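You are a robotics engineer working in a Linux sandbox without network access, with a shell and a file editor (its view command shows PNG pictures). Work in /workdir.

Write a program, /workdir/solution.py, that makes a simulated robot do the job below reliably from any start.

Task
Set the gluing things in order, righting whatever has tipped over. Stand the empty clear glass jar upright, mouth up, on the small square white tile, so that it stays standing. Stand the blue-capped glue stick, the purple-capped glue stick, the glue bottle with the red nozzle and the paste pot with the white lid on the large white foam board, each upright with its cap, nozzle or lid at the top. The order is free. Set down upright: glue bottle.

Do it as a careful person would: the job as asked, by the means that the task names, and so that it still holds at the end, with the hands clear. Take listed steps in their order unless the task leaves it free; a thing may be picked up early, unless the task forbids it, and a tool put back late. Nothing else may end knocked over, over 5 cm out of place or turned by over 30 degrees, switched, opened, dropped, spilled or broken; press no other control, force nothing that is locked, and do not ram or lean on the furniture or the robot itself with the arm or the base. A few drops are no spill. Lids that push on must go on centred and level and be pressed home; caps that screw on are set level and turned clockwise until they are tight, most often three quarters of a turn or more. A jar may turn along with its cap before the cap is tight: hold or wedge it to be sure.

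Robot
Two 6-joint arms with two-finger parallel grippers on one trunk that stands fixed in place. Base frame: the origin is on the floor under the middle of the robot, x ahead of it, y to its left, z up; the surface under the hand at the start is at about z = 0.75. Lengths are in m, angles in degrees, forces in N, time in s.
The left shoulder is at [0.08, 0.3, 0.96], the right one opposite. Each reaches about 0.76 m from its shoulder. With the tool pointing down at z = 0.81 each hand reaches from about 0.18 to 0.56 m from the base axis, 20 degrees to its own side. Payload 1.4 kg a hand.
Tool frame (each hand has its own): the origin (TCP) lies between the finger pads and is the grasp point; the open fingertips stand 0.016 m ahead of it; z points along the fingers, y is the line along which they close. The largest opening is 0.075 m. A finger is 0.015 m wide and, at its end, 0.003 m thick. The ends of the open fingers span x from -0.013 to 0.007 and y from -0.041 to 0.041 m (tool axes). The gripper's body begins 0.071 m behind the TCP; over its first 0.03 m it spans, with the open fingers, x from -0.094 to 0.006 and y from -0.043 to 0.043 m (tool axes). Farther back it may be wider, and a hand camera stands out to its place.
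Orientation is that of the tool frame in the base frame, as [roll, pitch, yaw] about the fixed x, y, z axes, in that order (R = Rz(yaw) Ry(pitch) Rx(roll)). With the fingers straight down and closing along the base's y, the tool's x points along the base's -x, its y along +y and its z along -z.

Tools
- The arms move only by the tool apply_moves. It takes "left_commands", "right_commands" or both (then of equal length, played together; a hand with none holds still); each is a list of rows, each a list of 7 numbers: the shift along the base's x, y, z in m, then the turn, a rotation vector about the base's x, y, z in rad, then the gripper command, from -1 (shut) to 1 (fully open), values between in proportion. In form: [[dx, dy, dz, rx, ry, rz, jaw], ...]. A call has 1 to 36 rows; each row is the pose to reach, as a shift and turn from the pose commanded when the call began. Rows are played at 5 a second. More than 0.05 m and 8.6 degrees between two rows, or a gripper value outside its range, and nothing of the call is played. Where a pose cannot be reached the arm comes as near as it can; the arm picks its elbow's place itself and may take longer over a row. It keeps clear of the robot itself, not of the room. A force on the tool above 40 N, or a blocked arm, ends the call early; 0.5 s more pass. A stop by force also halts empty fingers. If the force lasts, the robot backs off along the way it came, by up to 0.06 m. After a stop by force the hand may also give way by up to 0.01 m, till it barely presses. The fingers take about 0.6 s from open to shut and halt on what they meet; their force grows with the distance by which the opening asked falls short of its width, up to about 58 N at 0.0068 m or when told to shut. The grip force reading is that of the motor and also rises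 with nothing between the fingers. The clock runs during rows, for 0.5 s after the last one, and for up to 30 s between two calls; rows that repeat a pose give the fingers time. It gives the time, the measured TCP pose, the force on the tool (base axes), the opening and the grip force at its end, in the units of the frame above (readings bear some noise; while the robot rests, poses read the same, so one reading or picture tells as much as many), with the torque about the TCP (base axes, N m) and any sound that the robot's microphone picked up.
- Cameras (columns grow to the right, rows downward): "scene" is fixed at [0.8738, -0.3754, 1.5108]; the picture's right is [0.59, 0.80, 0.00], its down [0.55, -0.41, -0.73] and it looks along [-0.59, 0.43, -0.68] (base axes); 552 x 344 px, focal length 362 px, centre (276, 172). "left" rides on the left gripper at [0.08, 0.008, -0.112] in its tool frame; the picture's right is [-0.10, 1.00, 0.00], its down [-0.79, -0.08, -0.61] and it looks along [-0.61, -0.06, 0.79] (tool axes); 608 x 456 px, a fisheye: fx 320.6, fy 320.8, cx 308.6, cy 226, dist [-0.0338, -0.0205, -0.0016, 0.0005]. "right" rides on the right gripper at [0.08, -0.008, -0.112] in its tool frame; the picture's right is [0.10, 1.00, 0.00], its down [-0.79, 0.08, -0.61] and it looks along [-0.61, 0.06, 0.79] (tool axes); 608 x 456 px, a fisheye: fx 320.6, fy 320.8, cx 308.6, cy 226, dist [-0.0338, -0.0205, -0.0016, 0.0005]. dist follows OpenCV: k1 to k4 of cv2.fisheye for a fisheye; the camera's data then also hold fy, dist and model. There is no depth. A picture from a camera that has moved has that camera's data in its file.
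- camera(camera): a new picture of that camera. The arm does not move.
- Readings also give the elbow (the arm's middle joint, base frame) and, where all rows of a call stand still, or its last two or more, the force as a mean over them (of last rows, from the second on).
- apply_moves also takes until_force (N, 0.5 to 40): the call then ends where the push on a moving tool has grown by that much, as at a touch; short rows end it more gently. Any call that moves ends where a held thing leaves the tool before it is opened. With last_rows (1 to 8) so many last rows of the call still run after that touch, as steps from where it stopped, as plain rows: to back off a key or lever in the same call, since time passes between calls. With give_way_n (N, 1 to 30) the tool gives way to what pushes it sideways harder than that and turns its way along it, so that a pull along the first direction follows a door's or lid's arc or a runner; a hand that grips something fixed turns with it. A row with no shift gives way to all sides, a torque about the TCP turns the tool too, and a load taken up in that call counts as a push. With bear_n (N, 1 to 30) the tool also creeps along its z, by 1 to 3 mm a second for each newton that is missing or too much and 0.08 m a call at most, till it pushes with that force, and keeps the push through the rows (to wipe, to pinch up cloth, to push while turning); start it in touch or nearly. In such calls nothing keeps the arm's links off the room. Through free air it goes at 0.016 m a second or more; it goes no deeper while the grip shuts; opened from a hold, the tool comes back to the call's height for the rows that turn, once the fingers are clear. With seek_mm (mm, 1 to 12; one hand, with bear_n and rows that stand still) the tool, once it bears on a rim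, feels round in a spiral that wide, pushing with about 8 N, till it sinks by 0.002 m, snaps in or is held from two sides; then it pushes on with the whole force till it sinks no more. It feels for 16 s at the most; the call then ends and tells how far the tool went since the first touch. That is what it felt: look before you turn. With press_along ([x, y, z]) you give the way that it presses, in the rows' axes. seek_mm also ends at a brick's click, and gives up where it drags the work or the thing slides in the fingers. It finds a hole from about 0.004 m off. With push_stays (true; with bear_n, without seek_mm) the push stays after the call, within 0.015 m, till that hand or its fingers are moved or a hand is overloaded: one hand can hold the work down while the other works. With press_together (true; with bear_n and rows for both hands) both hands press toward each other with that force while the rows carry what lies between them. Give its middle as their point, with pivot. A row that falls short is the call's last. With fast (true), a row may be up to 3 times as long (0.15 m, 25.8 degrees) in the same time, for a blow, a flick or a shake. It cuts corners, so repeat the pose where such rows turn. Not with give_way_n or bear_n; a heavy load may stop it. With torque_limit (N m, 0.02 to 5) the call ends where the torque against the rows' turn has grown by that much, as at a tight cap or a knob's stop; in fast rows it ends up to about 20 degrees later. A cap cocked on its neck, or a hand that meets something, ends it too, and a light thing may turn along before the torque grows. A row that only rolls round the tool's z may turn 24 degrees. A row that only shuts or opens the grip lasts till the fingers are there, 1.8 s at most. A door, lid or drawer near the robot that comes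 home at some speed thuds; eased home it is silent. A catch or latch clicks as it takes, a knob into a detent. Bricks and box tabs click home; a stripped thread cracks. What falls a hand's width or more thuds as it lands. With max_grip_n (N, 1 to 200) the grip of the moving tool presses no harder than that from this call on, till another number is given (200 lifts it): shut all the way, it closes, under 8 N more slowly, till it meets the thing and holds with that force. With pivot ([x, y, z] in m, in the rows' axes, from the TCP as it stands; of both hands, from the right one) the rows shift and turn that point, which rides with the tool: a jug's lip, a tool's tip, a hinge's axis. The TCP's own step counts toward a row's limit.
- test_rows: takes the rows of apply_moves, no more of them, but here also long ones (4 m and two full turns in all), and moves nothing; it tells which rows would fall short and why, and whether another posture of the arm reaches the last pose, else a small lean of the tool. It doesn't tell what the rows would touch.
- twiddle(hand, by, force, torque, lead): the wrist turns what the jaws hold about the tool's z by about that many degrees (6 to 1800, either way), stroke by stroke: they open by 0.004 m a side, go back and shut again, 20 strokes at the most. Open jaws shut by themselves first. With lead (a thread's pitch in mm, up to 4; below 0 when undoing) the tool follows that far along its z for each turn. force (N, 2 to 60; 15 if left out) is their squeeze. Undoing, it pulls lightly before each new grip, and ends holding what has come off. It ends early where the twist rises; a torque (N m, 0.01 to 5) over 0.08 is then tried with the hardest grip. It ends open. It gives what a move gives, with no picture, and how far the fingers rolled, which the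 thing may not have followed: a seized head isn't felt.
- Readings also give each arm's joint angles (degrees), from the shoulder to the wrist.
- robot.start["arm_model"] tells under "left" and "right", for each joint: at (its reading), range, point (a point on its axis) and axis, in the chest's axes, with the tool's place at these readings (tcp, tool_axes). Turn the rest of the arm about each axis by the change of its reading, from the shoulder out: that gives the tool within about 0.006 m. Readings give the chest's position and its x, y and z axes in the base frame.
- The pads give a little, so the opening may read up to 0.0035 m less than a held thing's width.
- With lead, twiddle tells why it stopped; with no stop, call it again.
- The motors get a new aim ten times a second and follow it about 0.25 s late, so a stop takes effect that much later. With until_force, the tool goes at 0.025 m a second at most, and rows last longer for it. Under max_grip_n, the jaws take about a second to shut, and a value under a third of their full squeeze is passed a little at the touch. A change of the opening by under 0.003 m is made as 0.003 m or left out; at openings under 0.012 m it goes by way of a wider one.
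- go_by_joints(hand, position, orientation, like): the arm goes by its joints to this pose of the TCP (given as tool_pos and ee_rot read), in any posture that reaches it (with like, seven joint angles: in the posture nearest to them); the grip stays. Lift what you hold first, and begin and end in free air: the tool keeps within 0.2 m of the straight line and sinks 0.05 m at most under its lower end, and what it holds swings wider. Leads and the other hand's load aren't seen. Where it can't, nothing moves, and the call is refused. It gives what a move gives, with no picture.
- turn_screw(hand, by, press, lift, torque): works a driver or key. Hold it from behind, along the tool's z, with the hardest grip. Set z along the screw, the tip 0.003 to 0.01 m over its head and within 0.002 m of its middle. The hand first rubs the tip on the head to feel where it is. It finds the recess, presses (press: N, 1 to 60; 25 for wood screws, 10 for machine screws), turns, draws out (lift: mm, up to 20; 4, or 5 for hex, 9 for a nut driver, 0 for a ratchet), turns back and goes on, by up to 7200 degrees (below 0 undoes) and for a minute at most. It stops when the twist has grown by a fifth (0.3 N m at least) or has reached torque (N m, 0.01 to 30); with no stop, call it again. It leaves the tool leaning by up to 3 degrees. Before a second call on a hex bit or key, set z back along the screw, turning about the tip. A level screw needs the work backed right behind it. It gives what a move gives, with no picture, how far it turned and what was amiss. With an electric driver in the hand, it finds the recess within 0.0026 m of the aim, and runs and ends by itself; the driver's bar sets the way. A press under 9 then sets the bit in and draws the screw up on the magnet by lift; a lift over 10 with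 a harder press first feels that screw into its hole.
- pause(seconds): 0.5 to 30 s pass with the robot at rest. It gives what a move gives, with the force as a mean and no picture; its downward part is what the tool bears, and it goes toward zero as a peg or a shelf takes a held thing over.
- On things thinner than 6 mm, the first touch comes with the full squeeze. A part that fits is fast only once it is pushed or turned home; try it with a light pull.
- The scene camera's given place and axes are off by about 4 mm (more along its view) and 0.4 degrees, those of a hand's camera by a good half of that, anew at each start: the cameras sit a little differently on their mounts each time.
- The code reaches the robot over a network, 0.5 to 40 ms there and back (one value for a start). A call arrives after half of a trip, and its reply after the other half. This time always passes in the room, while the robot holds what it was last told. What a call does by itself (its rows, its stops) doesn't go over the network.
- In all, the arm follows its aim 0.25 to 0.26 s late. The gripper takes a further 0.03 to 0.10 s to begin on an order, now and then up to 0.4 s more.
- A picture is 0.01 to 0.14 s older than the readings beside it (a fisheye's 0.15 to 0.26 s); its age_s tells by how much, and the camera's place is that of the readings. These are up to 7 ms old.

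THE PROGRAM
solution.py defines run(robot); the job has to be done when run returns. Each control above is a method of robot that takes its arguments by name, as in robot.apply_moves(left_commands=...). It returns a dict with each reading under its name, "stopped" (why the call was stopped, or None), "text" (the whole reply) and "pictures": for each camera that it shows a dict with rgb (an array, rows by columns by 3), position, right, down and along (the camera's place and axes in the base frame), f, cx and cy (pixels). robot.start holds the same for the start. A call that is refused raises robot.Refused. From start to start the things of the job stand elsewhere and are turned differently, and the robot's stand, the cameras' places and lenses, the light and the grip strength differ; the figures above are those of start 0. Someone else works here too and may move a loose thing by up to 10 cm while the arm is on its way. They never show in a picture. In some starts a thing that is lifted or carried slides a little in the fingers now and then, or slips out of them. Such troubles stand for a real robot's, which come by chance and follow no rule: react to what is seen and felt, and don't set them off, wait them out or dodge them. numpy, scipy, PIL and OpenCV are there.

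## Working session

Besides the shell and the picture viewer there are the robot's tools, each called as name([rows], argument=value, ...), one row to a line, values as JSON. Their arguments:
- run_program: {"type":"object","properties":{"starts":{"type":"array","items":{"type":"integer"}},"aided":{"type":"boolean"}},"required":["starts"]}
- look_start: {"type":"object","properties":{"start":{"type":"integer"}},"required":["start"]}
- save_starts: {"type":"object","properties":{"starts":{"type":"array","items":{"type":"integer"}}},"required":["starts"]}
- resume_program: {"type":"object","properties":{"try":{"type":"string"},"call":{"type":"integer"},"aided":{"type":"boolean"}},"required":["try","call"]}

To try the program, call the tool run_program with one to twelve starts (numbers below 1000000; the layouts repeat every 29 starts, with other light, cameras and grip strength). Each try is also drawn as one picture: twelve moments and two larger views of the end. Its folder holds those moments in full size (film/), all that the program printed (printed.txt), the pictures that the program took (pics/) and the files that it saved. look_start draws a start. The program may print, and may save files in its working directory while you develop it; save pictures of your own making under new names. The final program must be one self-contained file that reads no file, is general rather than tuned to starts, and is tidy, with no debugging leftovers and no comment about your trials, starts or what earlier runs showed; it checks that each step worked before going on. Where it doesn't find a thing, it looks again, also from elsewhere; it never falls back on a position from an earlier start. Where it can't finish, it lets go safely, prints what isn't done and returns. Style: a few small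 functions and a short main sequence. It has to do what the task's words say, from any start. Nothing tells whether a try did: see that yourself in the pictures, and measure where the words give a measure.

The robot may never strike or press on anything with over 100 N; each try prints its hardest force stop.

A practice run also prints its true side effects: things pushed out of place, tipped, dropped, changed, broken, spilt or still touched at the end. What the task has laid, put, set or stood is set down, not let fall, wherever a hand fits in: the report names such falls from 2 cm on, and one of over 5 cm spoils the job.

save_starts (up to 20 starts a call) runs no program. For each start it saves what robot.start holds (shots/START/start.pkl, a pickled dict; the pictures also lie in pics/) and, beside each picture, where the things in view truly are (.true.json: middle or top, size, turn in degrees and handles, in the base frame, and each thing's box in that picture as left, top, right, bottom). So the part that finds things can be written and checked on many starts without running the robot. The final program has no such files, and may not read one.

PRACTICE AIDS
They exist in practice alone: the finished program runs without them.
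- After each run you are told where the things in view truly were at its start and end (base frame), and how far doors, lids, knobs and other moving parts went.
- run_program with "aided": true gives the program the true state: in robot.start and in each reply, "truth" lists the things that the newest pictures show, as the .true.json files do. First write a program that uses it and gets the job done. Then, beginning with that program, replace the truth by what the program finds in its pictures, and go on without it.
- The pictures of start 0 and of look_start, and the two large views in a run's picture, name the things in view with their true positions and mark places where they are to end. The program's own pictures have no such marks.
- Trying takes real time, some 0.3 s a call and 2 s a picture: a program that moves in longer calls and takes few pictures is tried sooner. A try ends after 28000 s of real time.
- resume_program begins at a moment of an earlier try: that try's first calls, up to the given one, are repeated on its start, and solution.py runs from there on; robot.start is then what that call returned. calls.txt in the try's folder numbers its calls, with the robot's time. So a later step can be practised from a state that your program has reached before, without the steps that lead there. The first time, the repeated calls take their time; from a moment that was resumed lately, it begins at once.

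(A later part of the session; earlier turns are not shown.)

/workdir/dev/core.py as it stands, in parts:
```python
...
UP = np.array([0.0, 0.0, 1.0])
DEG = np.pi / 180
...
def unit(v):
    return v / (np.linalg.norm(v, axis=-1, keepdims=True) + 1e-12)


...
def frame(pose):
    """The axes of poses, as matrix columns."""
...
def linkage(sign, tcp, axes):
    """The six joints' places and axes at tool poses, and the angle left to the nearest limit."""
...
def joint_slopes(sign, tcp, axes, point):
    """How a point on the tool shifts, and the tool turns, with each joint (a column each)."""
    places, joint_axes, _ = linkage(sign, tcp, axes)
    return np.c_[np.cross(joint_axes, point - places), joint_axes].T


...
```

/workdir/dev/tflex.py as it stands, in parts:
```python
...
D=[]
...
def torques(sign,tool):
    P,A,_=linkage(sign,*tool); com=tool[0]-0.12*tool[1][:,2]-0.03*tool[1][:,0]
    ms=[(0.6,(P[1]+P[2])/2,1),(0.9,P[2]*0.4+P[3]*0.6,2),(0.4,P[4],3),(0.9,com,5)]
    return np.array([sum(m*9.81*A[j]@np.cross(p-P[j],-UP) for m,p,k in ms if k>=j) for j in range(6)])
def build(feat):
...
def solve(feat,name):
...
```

```bash
cd /workdir/dev; python - <<'EOF'
from tflex import *
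for run,s,d in D:
    if (run,s)==('013_start11','right'):
        print(d[0]['off']/DEG)
        for e in d[:12]+d[16:19]: print(e['i'],np.array(e['q'])[[0,1,3,4,5,6]].round(),(e['err'][:3]*1e3).round(1),e['err'][3:]/DEG, (e['slopes']@e['off'])[:3]*1e3)
print([(r[4:],s[0],np.round(abs(d[0]['off']).max()/DEG)) for r,s,d in D])
x,rows,res,chi=solve(lambda s,e:np.zeros((6,0)),'none')
for k,(r,s,d) in enumerate(D): print(r,s,'chi %.1f'%np.median([c for q,c in zip(rows,chi) if q[0]==k]),x[12*k:12*k+6]/DEG,d[0]['off']/DEG,x[12*k+6:12*k+9]*1e3,x[12*k+9:12*k+12]/DEG)
EOF
```

```text
[-1.69  2.34 -1.58  5.96  0.43  2.57]
28 [ 15. -32. 121.  72.  90.   0.] [18.8 -6.2 -5.7] [0.65 0.66 1.74] [-8.62  2.96 12.57]
32 [ 3. 11. 95. 74. 80. 93.] [11.1  5.8  0.2] [-0.18 -0.22  1.82] [ 7.31 -9.37 -5.35]
36 [ 27.  10.  96.  73. 100. -93.] [15.1  0.7 -0.1] [0.36 0.22 1.74] [ -7.04 -14.16  -6.93]
39 [  8. -11. 108.  64.  88.  -6.] [16.4 -2.3 -4.4] [0.66 0.44 2.17] [-8.52  1.01  8.38]
43 [-8. 26. 79. 73. 70. 98.] [16.  13.4  1.2] [-0.05  0.45  2.03] [  6.2  -13.75  -9.8 ]
48 [  6.  42.  68.  59.  81. -73.] [20.9  7.5  4.8] [0.48 0.91 1.83] [-19.12 -11.97  -9.5 ]
58 [  7.  44.  74.  52.  81. -72.] [21.5  8.5  3.1] [0.58 1.15 1.93] [-19.71 -12.    -9.38]
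90 [  2.  16. 111.  38.  91.  -2.] [17.4  2.   1.3] [0.66 0.62 2.12] [-9.39 -0.75  5.  ]
93 [ 10.  42.  70.  50.  67. -68.] [19.1  7.   5.5] [0.15 1.03 1.75] [-20.97 -13.1  -10.77]
98 [ 11.  45.  75.  43.  67. -66.] [19.   8.4  7. ] [-0.14  1.08  1.78] [-21.33 -13.63 -10.8 ]
109 [16. 12. 87. 54. 90. -3.] [17.5 -0.9  2.7] [0.35 1.22 1.88] [-9.06 -4.01  1.76]
112 [ 56. -35. 124.  59. 122.  45.] [ 17.9 -15.2  -7.2] [0.43 0.45 2.26] [-4.47 -4.82  3.15]
276 [34. 60. 55. 66. 57. 72.] [10.9  3.2  8.2] [-0.27  0.48  2.03] [11.82 -6.65 -6.13]
301 [ 48. -19. 117.  47.  84. -14.] [ 18.3 -11.8  -1.1] [0.13 1.34 1.65] [-9.36 -7.89  3.6 ]
304 [ 68.  19.  80.  60. 106.  47.] [ 12.7 -15.6   4. ] [-0.2   0.32  1.93] [ 2.8  -5.61 -1.67]
[('start1', 'l', np.float64(7.0)), ('start1', 'r', np.float64(2.0)), ('start3', 'l', np.float64(6.0)), ('start3', 'r', np.float64(4.0)), ('start4', 'l', np.float64(2.0)), ('start4', 'r', np.float64(4.0)), ('start6', 'l', np.float64(3.0)), ('start6', 'r', np.float64(1.0)), ('start0', 'l', np.float64(3.0)), ('start0', 'r', np.float64(1.0)), ('start1', 'l', np.float64(7.0)), ('start1', 'r', np.float64(2.0)), ('start5', 'l', np.float64(3.0)), ('start5', 'r', np.float64(2.0)), ('start6', 'l', np.float64(3.0)), ('start6', 'r', np.float64(1.0)), ('start7', 'l', np.float64(2.0)), ('start7', 'r', np.float64(6.0)), ('start1', 'l', np.float64(7.0)), ('start1', 'r', np.float64(2.0)), ('start10', 'l', np.float64(1.0)), ('start10', 'r', np.float64(3.0)), ('start11', 'l', np.float64(2.0)), ('start11', 'r', np.float64(6.0)), ('start13', 'l', np.float64(4.0)), ('start13', 'r', np.float64(3.0)), ('start14', 'l', np.float64(3.0)), ('start14', 'r', np.float64(4.0)), ('start15', 'l', np.float64(4.0)), ('start15', 'r', np.float64(4.0))]
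none n 722 chi med 5.42 p90 11.93 cost 873 k deg [] +- [] |z| p90 5.8
011_start1 left chi 6.6 [ 1.02  4.15 -4.89  6.42 -0.52  3.34] [ 1.31  3.09 -3.28  7.08 -0.55  2.8 ] [ 1.6  -0.04  4.1 ] [-0.02  0.3  -0.  ]
011_start1 right chi 5.1 [-1.54  0.68 -0.68  1.61  1.8   1.22] [-1.02 -0.02  0.32  1.68  2.46  1.2 ] [ 0.69 -1.06  1.68] [-0.43 -0.1   0.04]
011_start3 left chi 5.0 [ 0.35  0.39 -0.12  0.39 -0.85  6.18] [-0.4   0.23 -0.36  0.99 -0.73  5.93] [-0.64 -0.61  1.03] [-0.18 -0.12  0.08]
011_start3 right chi 7.5 [-0.54  2.16 -3.79  5.49  0.19 -2.68] [-0.26  1.3  -1.44  3.81  0.06 -1.83] [-1.47 -0.53  4.62] [-0.12  0.22 -0.  ]
011_start4 left chi 5.2 [ 0.62  0.84 -0.36  0.71 -0.8  -0.57] [ 0.7   1.05 -1.94  2.46 -0.63 -0.8 ] [-0.01 -0.02 -2.82] [-0.24 -0.23  0.01]
011_start4 right chi 3.3 [-0.97  0.3  -0.15  0.46  2.33 -3.96] [-0.77  0.07 -0.1   0.5   2.28 -4.01] [-0.8   0.78 -1.17] [ 0.21 -0.06 -0.06]
011_start6 left chi 5.7 [ 0.06  1.14 -1.4   2.22  1.48 -1.36] [ 0.18  1.   -1.43  3.06  1.79 -1.75] [-0.39 -0.33  1.58] [-0.35  0.13 -0.01]
011_start6 right chi 3.7 [-0.5   0.6  -1.16  1.53  0.62 -1.61] [ 0.16  0.09 -0.    0.5   0.92 -1.43] [-0.38 -0.11  1.93] [-0.35 -0.12 -0.02]
012_start0 left chi 5.5 [-0.66  0.68 -0.33  0.56  3.2  -1.07] [-0.24  0.61 -1.05  1.76  3.36 -1.37] [-0.46 -0.14 -0.12] [-0.21 -0.14 -0.01]
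012_start0 right chi 3.4 [-0.23 -0.25  0.55 -0.6   0.1   1.52] [ 0.16 -0.42  0.36 -0.69  0.49  1.35] [ 0.23  0.02 -1.7 ] [-0.25 -0.13  0.02]
012_start1 left chi 9.5 [ 1.4   3.33 -4.37  6.49 -0.86  3.74] [ 1.33  3.15 -3.4   7.18 -0.59  2.77] [-0.62 -1.03  8.66] [-0.19  0.52 -0.02]
012_start1 right chi 4.7 [-1.53  1.06 -0.72  1.48  1.88  1.26] [-1.   -0.07  0.37  1.63  2.42  1.2 ] [-0.37 -0.4  -0.51] [-0.38 -0.14 -0.01]
012_start5 left chi 6.2 [ 0.87  1.38 -1.19  2.71 -0.47 -2.8 ] [ 0.78  0.98 -1.14  3.49 -0.26 -3.24] [-1.54  0.6   0.09] [-0.19 -0.52 -0.07]
012_start5 right chi 5.6 [-1.08  0.52 -1.21  2.61  0.73  1.41] [-0.6   0.1   0.08  1.86  0.51  1.53] [-1.31 -0.23  4.43] [-0.23 -0.06  0.05]
012_start6 left chi 5.6 [-0.    0.93 -1.08  2.01  1.44 -1.4 ] [ 0.19  1.05 -1.51  3.11  1.82 -1.76] [-0.99 -0.43  1.72] [-0.48  0.16 -0.01]
012_start6 right chi 3.7 [-0.53  0.61 -1.02  1.36  0.66 -1.62] [ 0.22  0.16 -0.08  0.53  0.88 -1.36] [-0.78 -0.06  1.15] [-0.34 -0.07 -0.02]
012_start7 left chi 3.6 [-0.8   0.32  0.13 -0.67  1.87  0.7 ] [ 0.65  0.86 -1.68  0.65  2.24  0.99] [-0.75  0.05 -2.55] [-0.27 -0.14 -0.02]
012_start7 right chi 13.7 [ 1.16 -3.32  5.3  -6.69  1.24 -1.74] [ 0.97 -1.94  1.78 -5.61  1.52 -2.91] [-2.24 -1.   -6.07] [ 0.08 -0.35  0.11]
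013_start1 left chi 9.3 [ 1.18  4.28 -4.91  6.57 -0.66  3.38] [ 1.34  3.13 -3.33  7.1  -0.55  2.79] [ 1.35 -0.91  6.4 ] [-0.11  0.27  0.07]
013_start1 right chi 5.3 [-1.49  0.8  -0.92  1.8   1.78  1.32] [-0.96 -0.07  0.39  1.6   2.39  1.23] [ 0.24 -0.76  1.55] [-0.43 -0.04  0.04]
013_start10 left chi 4.6 [ 0.23 -1.19  1.54 -1.67 -0.63 -1.19] [-0.23  0.51 -0.99 -0.1  -0.79 -1.03] [-1.89 -0.23 -3.46] [ 0.11  0.08 -0.02]
013_start10 right chi 4.8 [-0.04  1.4  -2.08  3.12 -2.01  0.88] [-0.28  1.61 -1.83  2.86 -1.92  1.68] [-0.74 -0.91  3.11] [-0.14 -0.08  0.05]
013_start11 left chi 4.6 [ 0.16 -0.41  0.99 -1.55 -1.51 -1.14] [-0.85 -0.71  0.66 -1.14 -1.6  -0.81] [ 0.8   0.38 -4.28] [ 0.07 -0.32 -0.12]
013_start11 right chi 19.0 [-1.75  3.62 -5.79  9.42  1.09  0.78] [-1.69  2.34 -1.58  5.96  0.43  2.57] [-3.92 -5.08  6.61] [-0.54 -0.03  0.31]
013_start13 left chi 4.6 [ 0.74  1.86 -2.7   3.25 -0.65  0.19] [ 0.86  1.45 -2.2   3.67 -0.46 -0.08] [ 0.8  -1.45  1.08] [-0.24  0.04  0.04]
013_start13 right chi 3.9 [ 0.31  0.47 -0.6   0.61 -0.92 -3.  ] [ 0.89  0.03 -0.    0.17 -0.86 -2.89] [0.54 1.68 0.54] [ 0.25 -0.42 -0.12]
013_start14 left chi 4.5 [-0.19  1.39 -1.72  2.61  1.88  0.91] [-0.8   0.45 -0.19  2.59  2.11  0.44] [-0.52  0.53  3.47] [ 0.12  0.31 -0.04]
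013_start14 right chi 6.2 [-1.3   1.53 -2.51  4.79  0.28  2.6 ] [-0.92  0.98 -0.6   3.74  0.85  3.45] [ 0.94 -1.5   6.48] [-0.38 -0.22  0.06]
013_start15 left chi 2.9 [ 0.39  0.38 -0.12  0.16  0.11 -3.19] [-0.45  0.02  0.06  0.54 -0.16 -3.51] [ 2.83 -0.28 -0.59] [-0.02 -0.38 -0.03]
013_start15 right chi 9.6 [-1.47  2.17 -2.79  4.95  1.53 -5.18] [-1.15  1.05 -0.58  3.76  1.37 -3.92] [-1.96 -0.61  4.21] [-0.13  0.08  0.08]
```

```bash
cd /workdir/dev; cat > tflex3.py <<'EOF'
from tflex import *
def solve2(name,loc_f,sp1,feat=lambda s,e:np.zeros((6,0)),show=False):
    rows=build(feat); m=len(sp1); n=m*len(D); k=rows[0][3].shape[1]; w=np.ones(len(rows)); sp=np.r_[np.tile(sp1,len(D)),[1.0]*k]; J=[]
    for (r,W,loc,G,y,e) in rows:
        j=np.zeros((6,n+k)); j[:,m*r:m*r+m]=loc_f(1 if D[r][1]=='left' else -1,e); j[:,n:]=G; J.append(j)
    for it in range(6):
        H=np.diag(sp**-2.); g=np.zeros(n+k)
        for (r,W,loc,G,y,e),ww,j in zip(rows,w,J): a=W@j; H+=ww*a.T@a; g+=ww*a.T@W@y
        x=np.linalg.solve(H,g); res=np.array([q[4]-j@x for j,q in zip(J,rows)]); chi=np.array([np.linalg.norm(q[1]@r_) for q,r_ in zip(rows,res)]); w=1/(1+(chi/4)**2)
    print(name,'chi med %.2f p90 %.2f cost %.0f'%(np.median(chi),np.percentile(chi,90),np.log1p((chi/4)**2).sum()),'|z| p90 %.1f'%(np.percentile(abs(res[:,2]),90)*1e3),'k',x[n:]/DEG)
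    X=x[:n].reshape(-1,m)/np.where(np.array(sp1)*1e3%1==0,1e-3,DEG); print('   mean',X.mean(0),'\n   std ',X.std(0))
    if show:
        for k,(r,s,d) in enumerate(D): print(r,s,'chi %.1f'%np.median([c for q,c in zip(rows,chi) if q[0]==k]),X[k])
    return X,rows,res,chi
def about(e,p,R):
    """shift and turn (axes R) about point p"""
    S=np.array([np.cross(a,e['eye']-p) for a in R.T]).T
    return np.block([[R,S],[0*R,R]])
I=np.eye(3)
if __name__=='__main__':
  solve2('joints+tool',lambda s,e:np.c_[e['slopes'],about(e,e['tool'][0],e['tool'][1])],[2.5*DEG]*6+[0.01]*3+[3*DEG]*3,show=True)
  solve2('tool only',lambda s,e:about(e,e['tool'][0],e['tool'][1]),[0.01]*3+[3*DEG]*3)
  solve2('joints+base',lambda s,e:np.c_[e['slopes'],about(e,e['eye'],e['tool'][1]),about(e,np.array([.06,.3*s,.96]),I)],[2.5*DEG]*6+[0.002]*3+[.25*DEG]*3+[0.01]*3+[1*DEG]*3)
  solve2('joints+tool+base',lambda s,e:np.c_[e['slopes'],about(e,e['tool'][0],e['tool'][1]),about(e,np.array([.06,.3*s,.96]),I)],[2.5*DEG]*6+[0.01]*3+[3*DEG]*3+[0.01]*3+[1*DEG]*3)
EOF
python tflex3.py
```

```text
joints+tool chi med 5.39 p90 11.82 cost 869 |z| p90 5.6 k []
   mean [-0.2   1.   -1.26  2.12  0.46 -0.04 -0.54 -0.23  1.78 -0.2  -0.06 -0.04] 
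   std  [0.93 1.37 2.24 3.27 1.26 1.06 1.51 1.48 5.04 0.24 0.26 1.47]
011_start1 left chi 6.5 [ 1.08  3.89 -4.8   6.52 -0.55  1.43  2.01  1.62  5.91 -0.01  0.37  1.95]
011_start1 right chi 5.1 [-1.54  0.68 -0.69  1.63  1.79  0.52  0.55  0.18  1.61 -0.45 -0.1   0.74]
011_start3 left chi 5.2 [ 0.37  0.37 -0.1   0.39 -0.88  2.64 -0.88  2.25  1.05 -0.2  -0.14  3.64]
011_start3 right chi 7.4 [-0.56  2.06 -3.87  5.67  0.19 -1.14 -1.   -1.4   6.04 -0.16  0.23 -1.55]
011_start4 left chi 5.3 [ 0.62  0.89 -0.36  0.67 -0.82 -0.23 -0.57  0.19 -3.49 -0.27 -0.25 -0.34]
011_start4 right chi 3.2 [-0.98  0.32 -0.14  0.44  2.34 -1.68 -0.98 -1.24 -1.35  0.22 -0.06 -2.34]
011_start6 left chi 5.6 [ 0.07  1.12 -1.44  2.26  1.47 -0.57 -0.04 -0.25  2.08 -0.38  0.15 -0.8 ]
011_start6 right chi 3.7 [-0.49  0.59 -1.21  1.59  0.61 -0.67 -0.55 -0.08  2.03 -0.38 -0.13 -0.96]
012_start0 left chi 5.4 [-0.65  0.69 -0.33  0.55  3.19 -0.45 -0.75 -0.21 -0.33 -0.23 -0.15 -0.63]
012_start0 right chi 3.4 [-0.22 -0.24  0.58 -0.63  0.09  0.67 -0.03  1.11 -2.04 -0.26 -0.14  0.88]
012_start1 left chi 9.2 [ 1.54  2.92 -4.59  7.05 -0.96  1.6  -0.06  0.82 13.2  -0.24  0.6   2.24]
012_start1 right chi 4.7 [-1.52  1.06 -0.71  1.47  1.87  0.54 -0.67  0.9  -0.78 -0.4  -0.14  0.71]
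012_start5 left chi 6.2 [ 0.87  1.38 -1.17  2.71 -0.48 -1.18 -2.71 -0.09 -0.71 -0.21 -0.55 -1.69]
012_start5 right chi 5.5 [-1.09  0.5  -1.24  2.68  0.73  0.62 -1.46  0.78  4.63 -0.24 -0.07  0.84]
012_start6 left chi 5.5 [ 0.01  0.9  -1.08  2.01  1.41 -0.58 -0.61 -0.14  2.2  -0.53  0.2  -0.82]
012_start6 right chi 3.6 [-0.53  0.61 -1.04  1.39  0.64 -0.68 -0.9  -0.07  1.17 -0.36 -0.08 -0.97]
012_start7 left chi 3.6 [-0.79  0.35  0.16 -0.72  1.85  0.31 -1.11  0.9  -2.94 -0.29 -0.15  0.38]
012_start7 right chi 13.6 [  1.13  -3.18   6.09  -7.59   1.19  -0.71  -3.81  -1.74 -10.99   0.09  -0.4   -0.9 ]
013_start1 left chi 9.5 [ 1.31  4.11 -5.33  7.17 -0.69  1.49  2.23  0.71 10.06 -0.14  0.24  2.09]
013_start1 right chi 5.3 [-1.48  0.79 -0.94  1.82  1.76  0.58  0.19  0.54  1.59 -0.45 -0.04  0.79]
013_start10 left chi 4.6 [ 0.24 -1.18  1.66 -1.8  -0.64 -0.52 -2.06 -1.   -4.01  0.11  0.14 -0.68]
013_start10 right chi 4.8 [-0.03  1.36 -2.09  3.17 -2.01  0.38 -0.83 -0.39  3.32 -0.15 -0.09  0.57]
013_start11 left chi 4.5 [ 0.17 -0.36  0.98 -1.57 -1.52 -0.52  0.16 -0.07 -5.02  0.07 -0.34 -0.74]
013_start11 right chi 19.0 [-1.89  2.66 -5.36  9.96  0.98  0.24 -4.63 -5.94 12.95 -0.86 -0.05  0.75]
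013_start13 left chi 4.4 [ 0.76  1.85 -2.71  3.28 -0.67  0.07  0.88 -0.97  1.35 -0.28  0.04  0.17]
013_start13 right chi 3.9 [ 0.28  0.44 -0.58  0.62 -0.88 -1.29 -0.19  0.17  0.14  0.28 -0.46 -1.86]
013_start14 left chi 4.5 [-0.19  1.35 -1.74  2.66  1.89  0.38  0.04  0.8   4.27  0.14  0.32  0.49]
013_start14 right chi 6.0 [-1.28  1.44 -2.6   4.98  0.25  1.1   0.77  0.19  7.29 -0.41 -0.24  1.58]
013_start15 left chi 2.9 [ 0.37  0.47 -0.29  0.28  0.15 -1.37  2.5  -1.59 -0.85 -0.02 -0.47 -1.86]
013_start15 right chi 9.5 [-1.44  2.1  -2.85  5.07  1.51 -2.16 -1.85 -2.77  4.95 -0.14  0.08 -2.92]
tool only chi med 11.96 p90 40.56 cost 1819 |z| p90 7.2 k []
   mean [ 3.19 -0.38  1.71 -0.63  1.39  0.13] 
   std  [3.27 3.5  2.91 1.22 1.87 2.58]
joints+base chi med 2.84 p90 5.51 cost 377 |z| p90 3.0 k []
   mean [-0.18  0.38  0.29  1.47  0.53 -0.11  0.08 -0.13 -0.55 -0.12 -0.14  0.01  6.99 -0.17  0.09 -0.07 -0.43 -0.03] 
   std  [ 0.37  0.46  0.33  2.48  1.37  2.58  0.66  0.47  0.95  0.16  0.12  0.04 10.49  2.56  2.66  0.4   0.47  0.06]
joints+tool+base chi med 2.85 p90 5.54 cost 376 |z| p90 3.0 k []
   mean [-0.18  0.37  0.3   1.47  0.52 -0.04 -0.18  0.04 -0.79 -0.13 -0.15 -0.06  7.04 -0.14  0.06 -0.07 -0.42 -0.03] 
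   std  [ 0.37  0.45  0.33  2.47  1.37  1.1   0.57  1.1   1.12  0.18  0.14  1.51 10.5   2.55  2.74  0.41  0.46  0.06]
```

```bash
cd /workdir/dev; cat > tflex4.py <<'EOF'
from tflex3 import *
sh=np.r_[I,0*I]; cam=lambda e:about(e,e['eye'],e['tool'][1])
base=lambda s,e:np.c_[e['slopes'],cam(e),sh]; sp=[2.5*DEG]*6+[0.002]*3+[.25*DEG]*3+[0.03]*3
X,rows,res,chi=solve2('joints+shift',base,sp,show=True)
solve2('joints+shift+grav',base,sp,lambda s,e:(e['slopes']*torques(s,e['tool']))[:,1:5])
solve2('joints+shift nocam',lambda s,e:np.c_[e['slopes'],sh],[2.5*DEG]*6+[0.03]*3)
solve2('joints+shift camturn',lambda s,e:np.c_[e['slopes'],cam(e)[:,3:],sh],[2.5*DEG]*6+[.25*DEG]*3+[0.03]*3)
for nm,p in (('home',[0.3976,0.3,0.885,0,np.pi,0]),('usual',[0.42,0.2,0.82,0,np.pi,0]),('tilt',[0.42,0.3,0.82,0,np.pi-0.3,0])):
    out=[]
    for (r,s,d),x in zip(D,X):
        sg=1 if s=='left' else -1; u=np.array(p)*[1,sg,1,1,1,1]
        out.append(joint_slopes(sg,u[:3],frame(u),u[:3])[:3]@x[:6]*DEG*1e3+x[12:])
    print(nm,np.mean(out,0),np.std(out,0))
A=np.c_[X[:,:6],np.ones(len(X))]; c=np.linalg.lstsq(A,X[:,12:],rcond=None)[0]; print(c.T,(X[:,12:]-A@c).std(0))
EOF
python tflex4.py
```

```text
joints+shift chi med 3.49 p90 6.61 cost 491 |z| p90 3.8 k []
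   mean [-0.23  0.27  0.26  1.46  0.47 -0.11  0.29 -0.39 -0.54 -0.17 -0.15  0.01  6.57  0.24  0.88] 
   std  [ 0.52  0.23  0.33  2.48  1.26  2.57  0.86  0.61  1.04  0.18  0.14  0.06 10.46  2.64  2.52]
011_start1 left chi 3.4 [ 0.33  0.21  0.41  5.4  -0.54  2.66 -0.3  -1.07  0.59 -0.22  0.09  0.09 23.03 -0.88 -0.81]
011_start1 right chi 4.6 [-1.22  0.24  0.56  0.97  1.79  1.58  0.73 -0.61  0.77 -0.36 -0.15 -0.02  4.65 -0.86  2.22]
011_start3 left chi 3.6 [ 0.65  0.23  0.32  0.15 -0.83  6.44  0.15 -0.2   0.46 -0.04 -0.16  0.06 -0.49 -3.52  0.89]
011_start3 right chi 3.7 [ 0.02  0.39  0.02  3.61 -0.16 -2.15  0.15 -0.52 -2.97 -0.2  -0.1  -0.04 14.36  1.53 -1.29]
011_start4 left chi 4.5 [ 0.29  0.88  0.25  0.23 -0.85 -0.9   1.03 -0.94  0.31 -0.41 -0.31  0.04  2.56  2.84  5.92]
011_start4 right chi 2.7 [-1.3   0.05  0.93 -0.2   2.37 -4.27 -0.19  0.19 -0.95  0.15 -0.18 -0.05  1.91  3.57  3.54]
011_start6 left chi 3.2 [-0.4   0.39  0.15  1.66  1.59 -1.85  0.57 -1.27 -1.06 -0.41 -0.06  0.06  8.58 -0.76  0.81]
011_start6 right chi 3.2 [-0.44  0.18  0.12  0.74  0.58 -1.58  0.2  -0.27 -0.48 -0.35 -0.2  -0.01  3.38  1.49  1.12]
012_start0 left chi 4.4 [-0.46  0.45  0.63  0.05  3.23 -0.93  1.86  0.27  0.51 -0.06 -0.33 -0.01  2.36 -3.9   4.47]
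012_start0 right chi 3.2 [-0.35 -0.07  0.29 -0.55  0.11  1.41  0.17 -0.16 -0.94 -0.29 -0.11  0.02 -1.59  0.45  0.66]
012_start1 left chi 3.5 [ 0.37  0.29  0.45  5.38 -0.57  2.71 -0.33 -1.02 -0.53 -0.17 -0.06  0.1  22.98 -1.73 -1.42]
012_start1 right chi 4.5 [-1.16  0.56  0.46  0.99  1.88  1.66  0.58 -0.   -1.34 -0.28 -0.23 -0.09  5.69 -0.83  2.15]
012_start5 left chi 5.1 [ 0.02  0.43  0.22  2.27 -0.33 -3.54  2.19 -1.4  -1.97 -0.43 -0.4   0.05 11.13  3.6   1.68]
012_start5 right chi 3.6 [-0.43 -0.16 -0.23  2.41  0.68  2.05 -0.55 -0.28 -1.06 -0.14 -0.15  0.01  7.59 -1.69 -4.  ]
012_start6 left chi 3.3 [-0.43  0.32  0.23  1.63  1.55 -1.84  0.4  -1.33 -1.14 -0.48 -0.09  0.06  8.84 -0.89  0.58]
012_start6 right chi 3.1 [-0.49  0.23  0.12  0.67  0.62 -1.6  -0.34 -0.16 -1.01 -0.32 -0.14 -0.01  3.09  1.26  0.99]
012_start7 left chi 3.3 [-0.4   0.24  0.71 -1.1   1.93  1.02 -0.02  0.55 -0.1  -0.1  -0.2   0.02 -1.14 -3.    4.55]
012_start7 right chi 3.5 [ -0.54   0.04   0.39  -5.57   1.09  -3.18  -0.55   0.05  -0.55  -0.01  -0.12   0.02 -23.04   2.09   4.16]
013_start1 left chi 3.7 [ 0.23  0.34  0.15  5.6  -0.55  2.53 -1.23 -1.88  0.2  -0.27  0.14  0.12 23.08 -0.08 -2.62]
013_start1 right chi 4.7 [-1.11  0.49  0.35  1.01  1.78  1.7   0.57 -0.59  1.07 -0.33 -0.1  -0.01  4.58 -1.51  3.36]
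013_start10 left chi 3.6 [ 0.57  0.04  0.18 -1.71 -0.65 -0.89 -1.07  0.05  0.45  0.18  0.15 -0.01 -8.06 -0.51  3.55]
013_start10 right chi 4.3 [ 0.02  0.49  0.15  1.89 -2.01  1.    0.35 -0.37 -0.75 -0.1  -0.19  0.01  6.68  3.97  1.04]
013_start11 left chi 2.8 [ 0.32  0.6  -0.33 -1.48 -1.58 -1.03 -0.01  0.53 -0.39  0.02 -0.12 -0.06 -6.96  4.28  2.88]
013_start11 right chi 3.0 [ 0.43 -0.01  0.85  6.51  0.6   2.88  0.09 -0.02 -2.03 -0.23 -0.14  0.06 29.83 -6.19 -2.92]
013_start13 left chi 3.1 [ 0.15  0.37 -0.32  2.44 -0.62 -0.32 -0.82 -1.04 -1.82 -0.17 -0.02  0.04  9.72  1.34 -1.51]
013_start13 right chi 3.5 [-0.17  0.17 -0.    0.37 -0.94 -3.46  0.88  0.39 -0.56  0.05 -0.47 -0.06  1.91  5.19 -0.01]
013_start14 left chi 3.8 [-0.45 -0.02  0.36  2.25  2.01  0.62 -0.22 -0.36 -0.35  0.06 -0.05  0.    9.93 -2.24 -1.36]
013_start14 right chi 3.0 [-0.55  0.33  0.57  3.11  0.34  3.35  2.09 -0.04 -0.36 -0.08 -0.3  -0.03 13.01  0.11  1.28]
013_start15 left chi 2.5 [ 0.1   0.48 -0.53  0.4   0.08 -3.47  1.94 -0.55  1.94 -0.13 -0.27 -0.02 -0.24  3.18  0.66]
013_start15 right chi 3.1 [-0.45 -0.14  0.36  4.58  1.39 -3.93  0.31  0.21 -2.05  0.06 -0.12 -0.15 19.64  0.9  -4.07]
joints+shift+grav chi med 3.42 p90 6.16 cost 459 |z| p90 3.6 k [0.06 0.09 0.33 0.21]
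   mean [-0.25 -0.43  0.08  1.39  0.49 -0.14  0.2  -0.36 -0.24 -0.16 -0.15  0.01  7.41  0.31  0.65] 
   std  [ 0.53  0.24  0.35  2.46  1.27  2.58  0.85  0.62  0.92  0.18  0.13  0.05 10.41  2.8   2.32]
joints+shift nocam chi med 3.98 p90 7.11 cost 559 |z| p90 3.9 k []
   mean [-0.18  0.32  0.23  1.37  0.55 -0.06  5.88 -0.4   1.71] 
   std  [ 0.5   0.24  0.36  2.52  1.26  2.6  10.33  2.81  2.42]
joints+shift camturn chi med 3.56 p90 6.86 cost 507 |z| p90 3.7 k []
   mean [-0.24  0.3   0.2   1.47  0.47 -0.23 -0.16 -0.13  0.11  6.14  0.14  1.21] 
   std  [ 0.53  0.23  0.36  2.5   1.26  2.56  0.17  0.1   0.22 10.28  2.69  2.26]
home [-1.31  0.16 -0.4 ] [1.12 1.1  0.66]
usual [-1.17  0.07 -0.51] [1.08 3.97 0.71]
tilt [-2.    0.07 -2.54] [1.41 1.23 3.27]
[[ 0.64  1.7   3.27  4.21  0.38 -0.19 -0.92]
 [-3.42  1.08  0.08 -0.07 -2.21 -0.65  0.21]
 [ 0.31  5.83  3.68 -0.77 -0.01 -0.05 -0.45]] [0.66 0.6  0.63]
```

```bash
cd /workdir/dev; cat > tflex5.py <<'EOF'
from tflex3 import *
cam=lambda e:about(e,e['eye'],e['tool'][1])
def cols(sg,tool,pt,extra):
    P,A,_=linkage(sg,*tool); ax=list(A); pl=list(P); out=np.cross(A[1],UP)
    for k in extra:
        if k=='bx': ax.append(I[0]); pl.append(P[0])
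        if k=='by': ax.append(I[1]); pl.append(P[0])
        if k=='sh': ax.append(out); pl.append(P[1])
        if k=='ua': ax.append(unit(P[2]-P[1])); pl.append(P[1])
        if k=='fa': ax.append(unit(P[3]-P[2])); pl.append(P[3])
        if k=='wr': ax.append(unit(P[4]-P[3])); pl.append(P[4])
    ax=np.array(ax); return np.c_[np.cross(ax,pt-np.array(pl)),ax].T
def model(extra,free=0.001):
    def f(s,e):
        u=np.array([0.3976,0.3*s,0.885,0,np.pi,0]); J=cols(s,e['tool'],e['eye'],extra); J[:3]-=cols(s,(u[:3],frame(u)),u[:3],extra)[:3]
        return np.c_[J,cam(e),np.r_[I,0*I]]
    return f,[0.6*DEG]*3+[3*DEG]*3+[0.6*DEG]*len(extra)+[0.002]*3+[.25*DEG]*3+[free]*3
for ex in ([],['bx'],['bx','by'],['sh'],['ua'],['fa'],['wr'],['bx','by','sh','ua','fa','wr']):
    X,*_=solve2(str(ex),*model(ex))
    if ex==['bx','by']: print(np.c_[X[:,6:8].reshape(-1,4),X[:,-3:].reshape(-1,6)])
solve2('grav',*model(['bx','by']),lambda s,e:(e['slopes']*torques(s,e['tool']))[:,1:5])
EOF
python tflex5.py
```

```text
[] chi med 3.47 p90 6.68 cost 493 |z| p90 3.7 k []
   mean [-0.23  0.24  0.22  1.53  0.47 -0.11  0.34 -0.37 -0.65 -0.17 -0.15  0.01 -1.01  0.06 -0.41] 
   std  [0.48 0.21 0.26 2.5  1.26 2.55 0.87 0.62 0.86 0.18 0.14 0.08 0.84 0.82 0.41]
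['bx'] chi med 3.21 p90 5.92 cost 428 |z| p90 3.0 k []
   mean [-0.19 -0.01  0.28  1.56  0.52 -0.06 -0.03  0.43 -0.24 -0.82 -0.14 -0.22  0.   -0.55 -0.09  0.55] 
   std  [0.43 0.19 0.27 2.51 1.36 2.55 0.52 0.76 0.54 0.71 0.17 0.13 0.05 0.59 0.65 0.71]
['bx', 'by'] chi med 2.86 p90 5.56 cost 378 |z| p90 3.0 k []
   mean [-0.21  0.34  0.27  1.53  0.52 -0.1  -0.06 -0.42  0.05 -0.13 -0.97 -0.12 -0.14  0.   -0.49 -0.09  0.26] 
   std  [0.42 0.4  0.27 2.49 1.37 2.56 0.39 0.44 0.65 0.51 0.66 0.16 0.12 0.05 0.56 0.56 0.57]
[[ 0.65 -0.23 -0.45 -0.65 -0.99  0.26  0.84 -0.64 -0.8   0.51]
 [ 0.28 -0.75 -0.27 -0.65 -1.03  1.27  0.31 -1.1  -0.67  0.32]
 [ 0.22 -1.02 -0.5   0.15 -0.22  0.01  0.57 -1.04 -0.54  0.44]
 [ 0.04 -0.55 -0.46  0.1   0.11 -0.05 -0.   -0.24 -0.64  1.14]
 [-0.02 -0.85 -0.47  0.32 -0.57  0.68 -0.18 -0.36 -0.34  0.63]
 [ 0.68 -0.21 -0.53 -0.8  -1.37  0.37  0.28 -0.39 -0.12 -0.02]
 [ 0.33 -0.97 -0.   -0.46  0.06  0.02  0.29 -0.97 -0.52 -0.33]
 [ 0.05 -0.77 -0.43 -0.   -0.16 -0.5   0.18 -0.23 -1.03  0.81]
 [ 0.02 -0.14 -0.65  0.49 -0.37  0.64 -0.16 -0.76 -0.63 -0.25]
 [ 0.58 -0.41 -0.59 -0.74 -0.57  0.42  0.08 -0.27 -0.61  1.17]
 [ 0.3  -1.36 -0.63 -0.46 -0.68  0.22  0.34 -0.16 -0.4   1.4 ]
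 [ 0.26  0.07  0.14  0.19  0.45  0.35  0.48 -1.94  0.21 -1.37]
 [ 0.09 -0.16 -0.13 -0.26  0.54 -0.02 -0.16  0.19 -0.94 -0.44]
 [ 0.28 -0.37 -0.6  -0.83 -0.54  0.8  -0.35 -0.89  0.37  1.09]
 [ 0.16 -0.83 -0.15 -0.34  0.39  0.21  0.54 -1.02 -0.76 -0.27]]
['sh'] chi med 3.42 p90 6.40 cost 477 |z| p90 3.7 k []
   mean [-0.19  0.25  0.22  1.53  0.49 -0.08 -0.02  0.35 -0.34 -0.58 -0.16 -0.16  0.01 -0.79  0.13 -0.38] 
   std  [0.47 0.22 0.27 2.5  1.4  2.57 0.4  0.85 0.58 0.87 0.18 0.13 0.08 0.71 0.89 0.41]
['ua'] chi med 3.39 p90 6.64 cost 479 |z| p90 3.7 k []
   mean [-0.21  0.23  0.26  1.5   0.5  -0.12 -0.04  0.32 -0.39 -0.65 -0.16 -0.15  0.01 -0.93  0.06 -0.4 ] 
   std  [0.39 0.21 0.26 2.51 1.28 2.56 0.28 0.83 0.63 0.88 0.18 0.14 0.08 0.82 0.82 0.4 ]
['fa'] chi med 3.45 p90 6.72 cost 488 |z| p90 3.8 k []
   mean [-0.23  0.25  0.21  1.54  0.49 -0.1  -0.03  0.33 -0.37 -0.65 -0.16 -0.15  0.01 -1.02  0.07 -0.41] 
   std  [0.49 0.21 0.27 2.51 1.29 2.54 0.18 0.87 0.62 0.87 0.16 0.14 0.08 0.84 0.85 0.43]
['wr'] chi med 3.45 p90 6.65 cost 487 |z| p90 3.8 k []
   mean [-0.25  0.24  0.24  1.52  0.49 -0.08 -0.05  0.37 -0.35 -0.61 -0.15 -0.17  0.   -1.01 -0.   -0.36] 
   std  [0.46 0.21 0.25 2.49 1.26 2.57 0.24 0.89 0.58 0.87 0.16 0.14 0.07 0.81 0.76 0.43]
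['bx', 'by', 'sh', 'ua', 'fa', 'wr'] chi med 2.75 p90 5.49 cost 359 |z| p90 3.0 k []
   mean [-0.17  0.32  0.3   1.53  0.56 -0.07 -0.06 -0.43 -0.04 -0.07  0.02 -0.04  0.06 -0.14 -1.04 -0.11 -0.15  0.   -0.54 -0.11  0.33] 
   std  [0.4  0.37 0.28 2.52 1.41 2.56 0.42 0.41 0.22 0.19 0.2  0.17 0.65 0.49 0.65 0.15 0.12 0.04 0.55 0.56 0.52]
grav chi med 2.70 p90 5.25 cost 354 |z| p90 3.1 k [ 0.04 -0.02  0.28  0.52]
   mean [-0.22 -0.01  0.44  1.53  0.53 -0.11 -0.07 -0.5  -0.05 -0.14 -0.97 -0.12 -0.11  0.   -0.35 -0.05  1.35] 
   std  [0.42 0.39 0.27 2.47 1.36 2.56 0.31 0.41 0.61 0.52 0.61 0.17 0.12 0.04 0.54 0.44 0.46]
```

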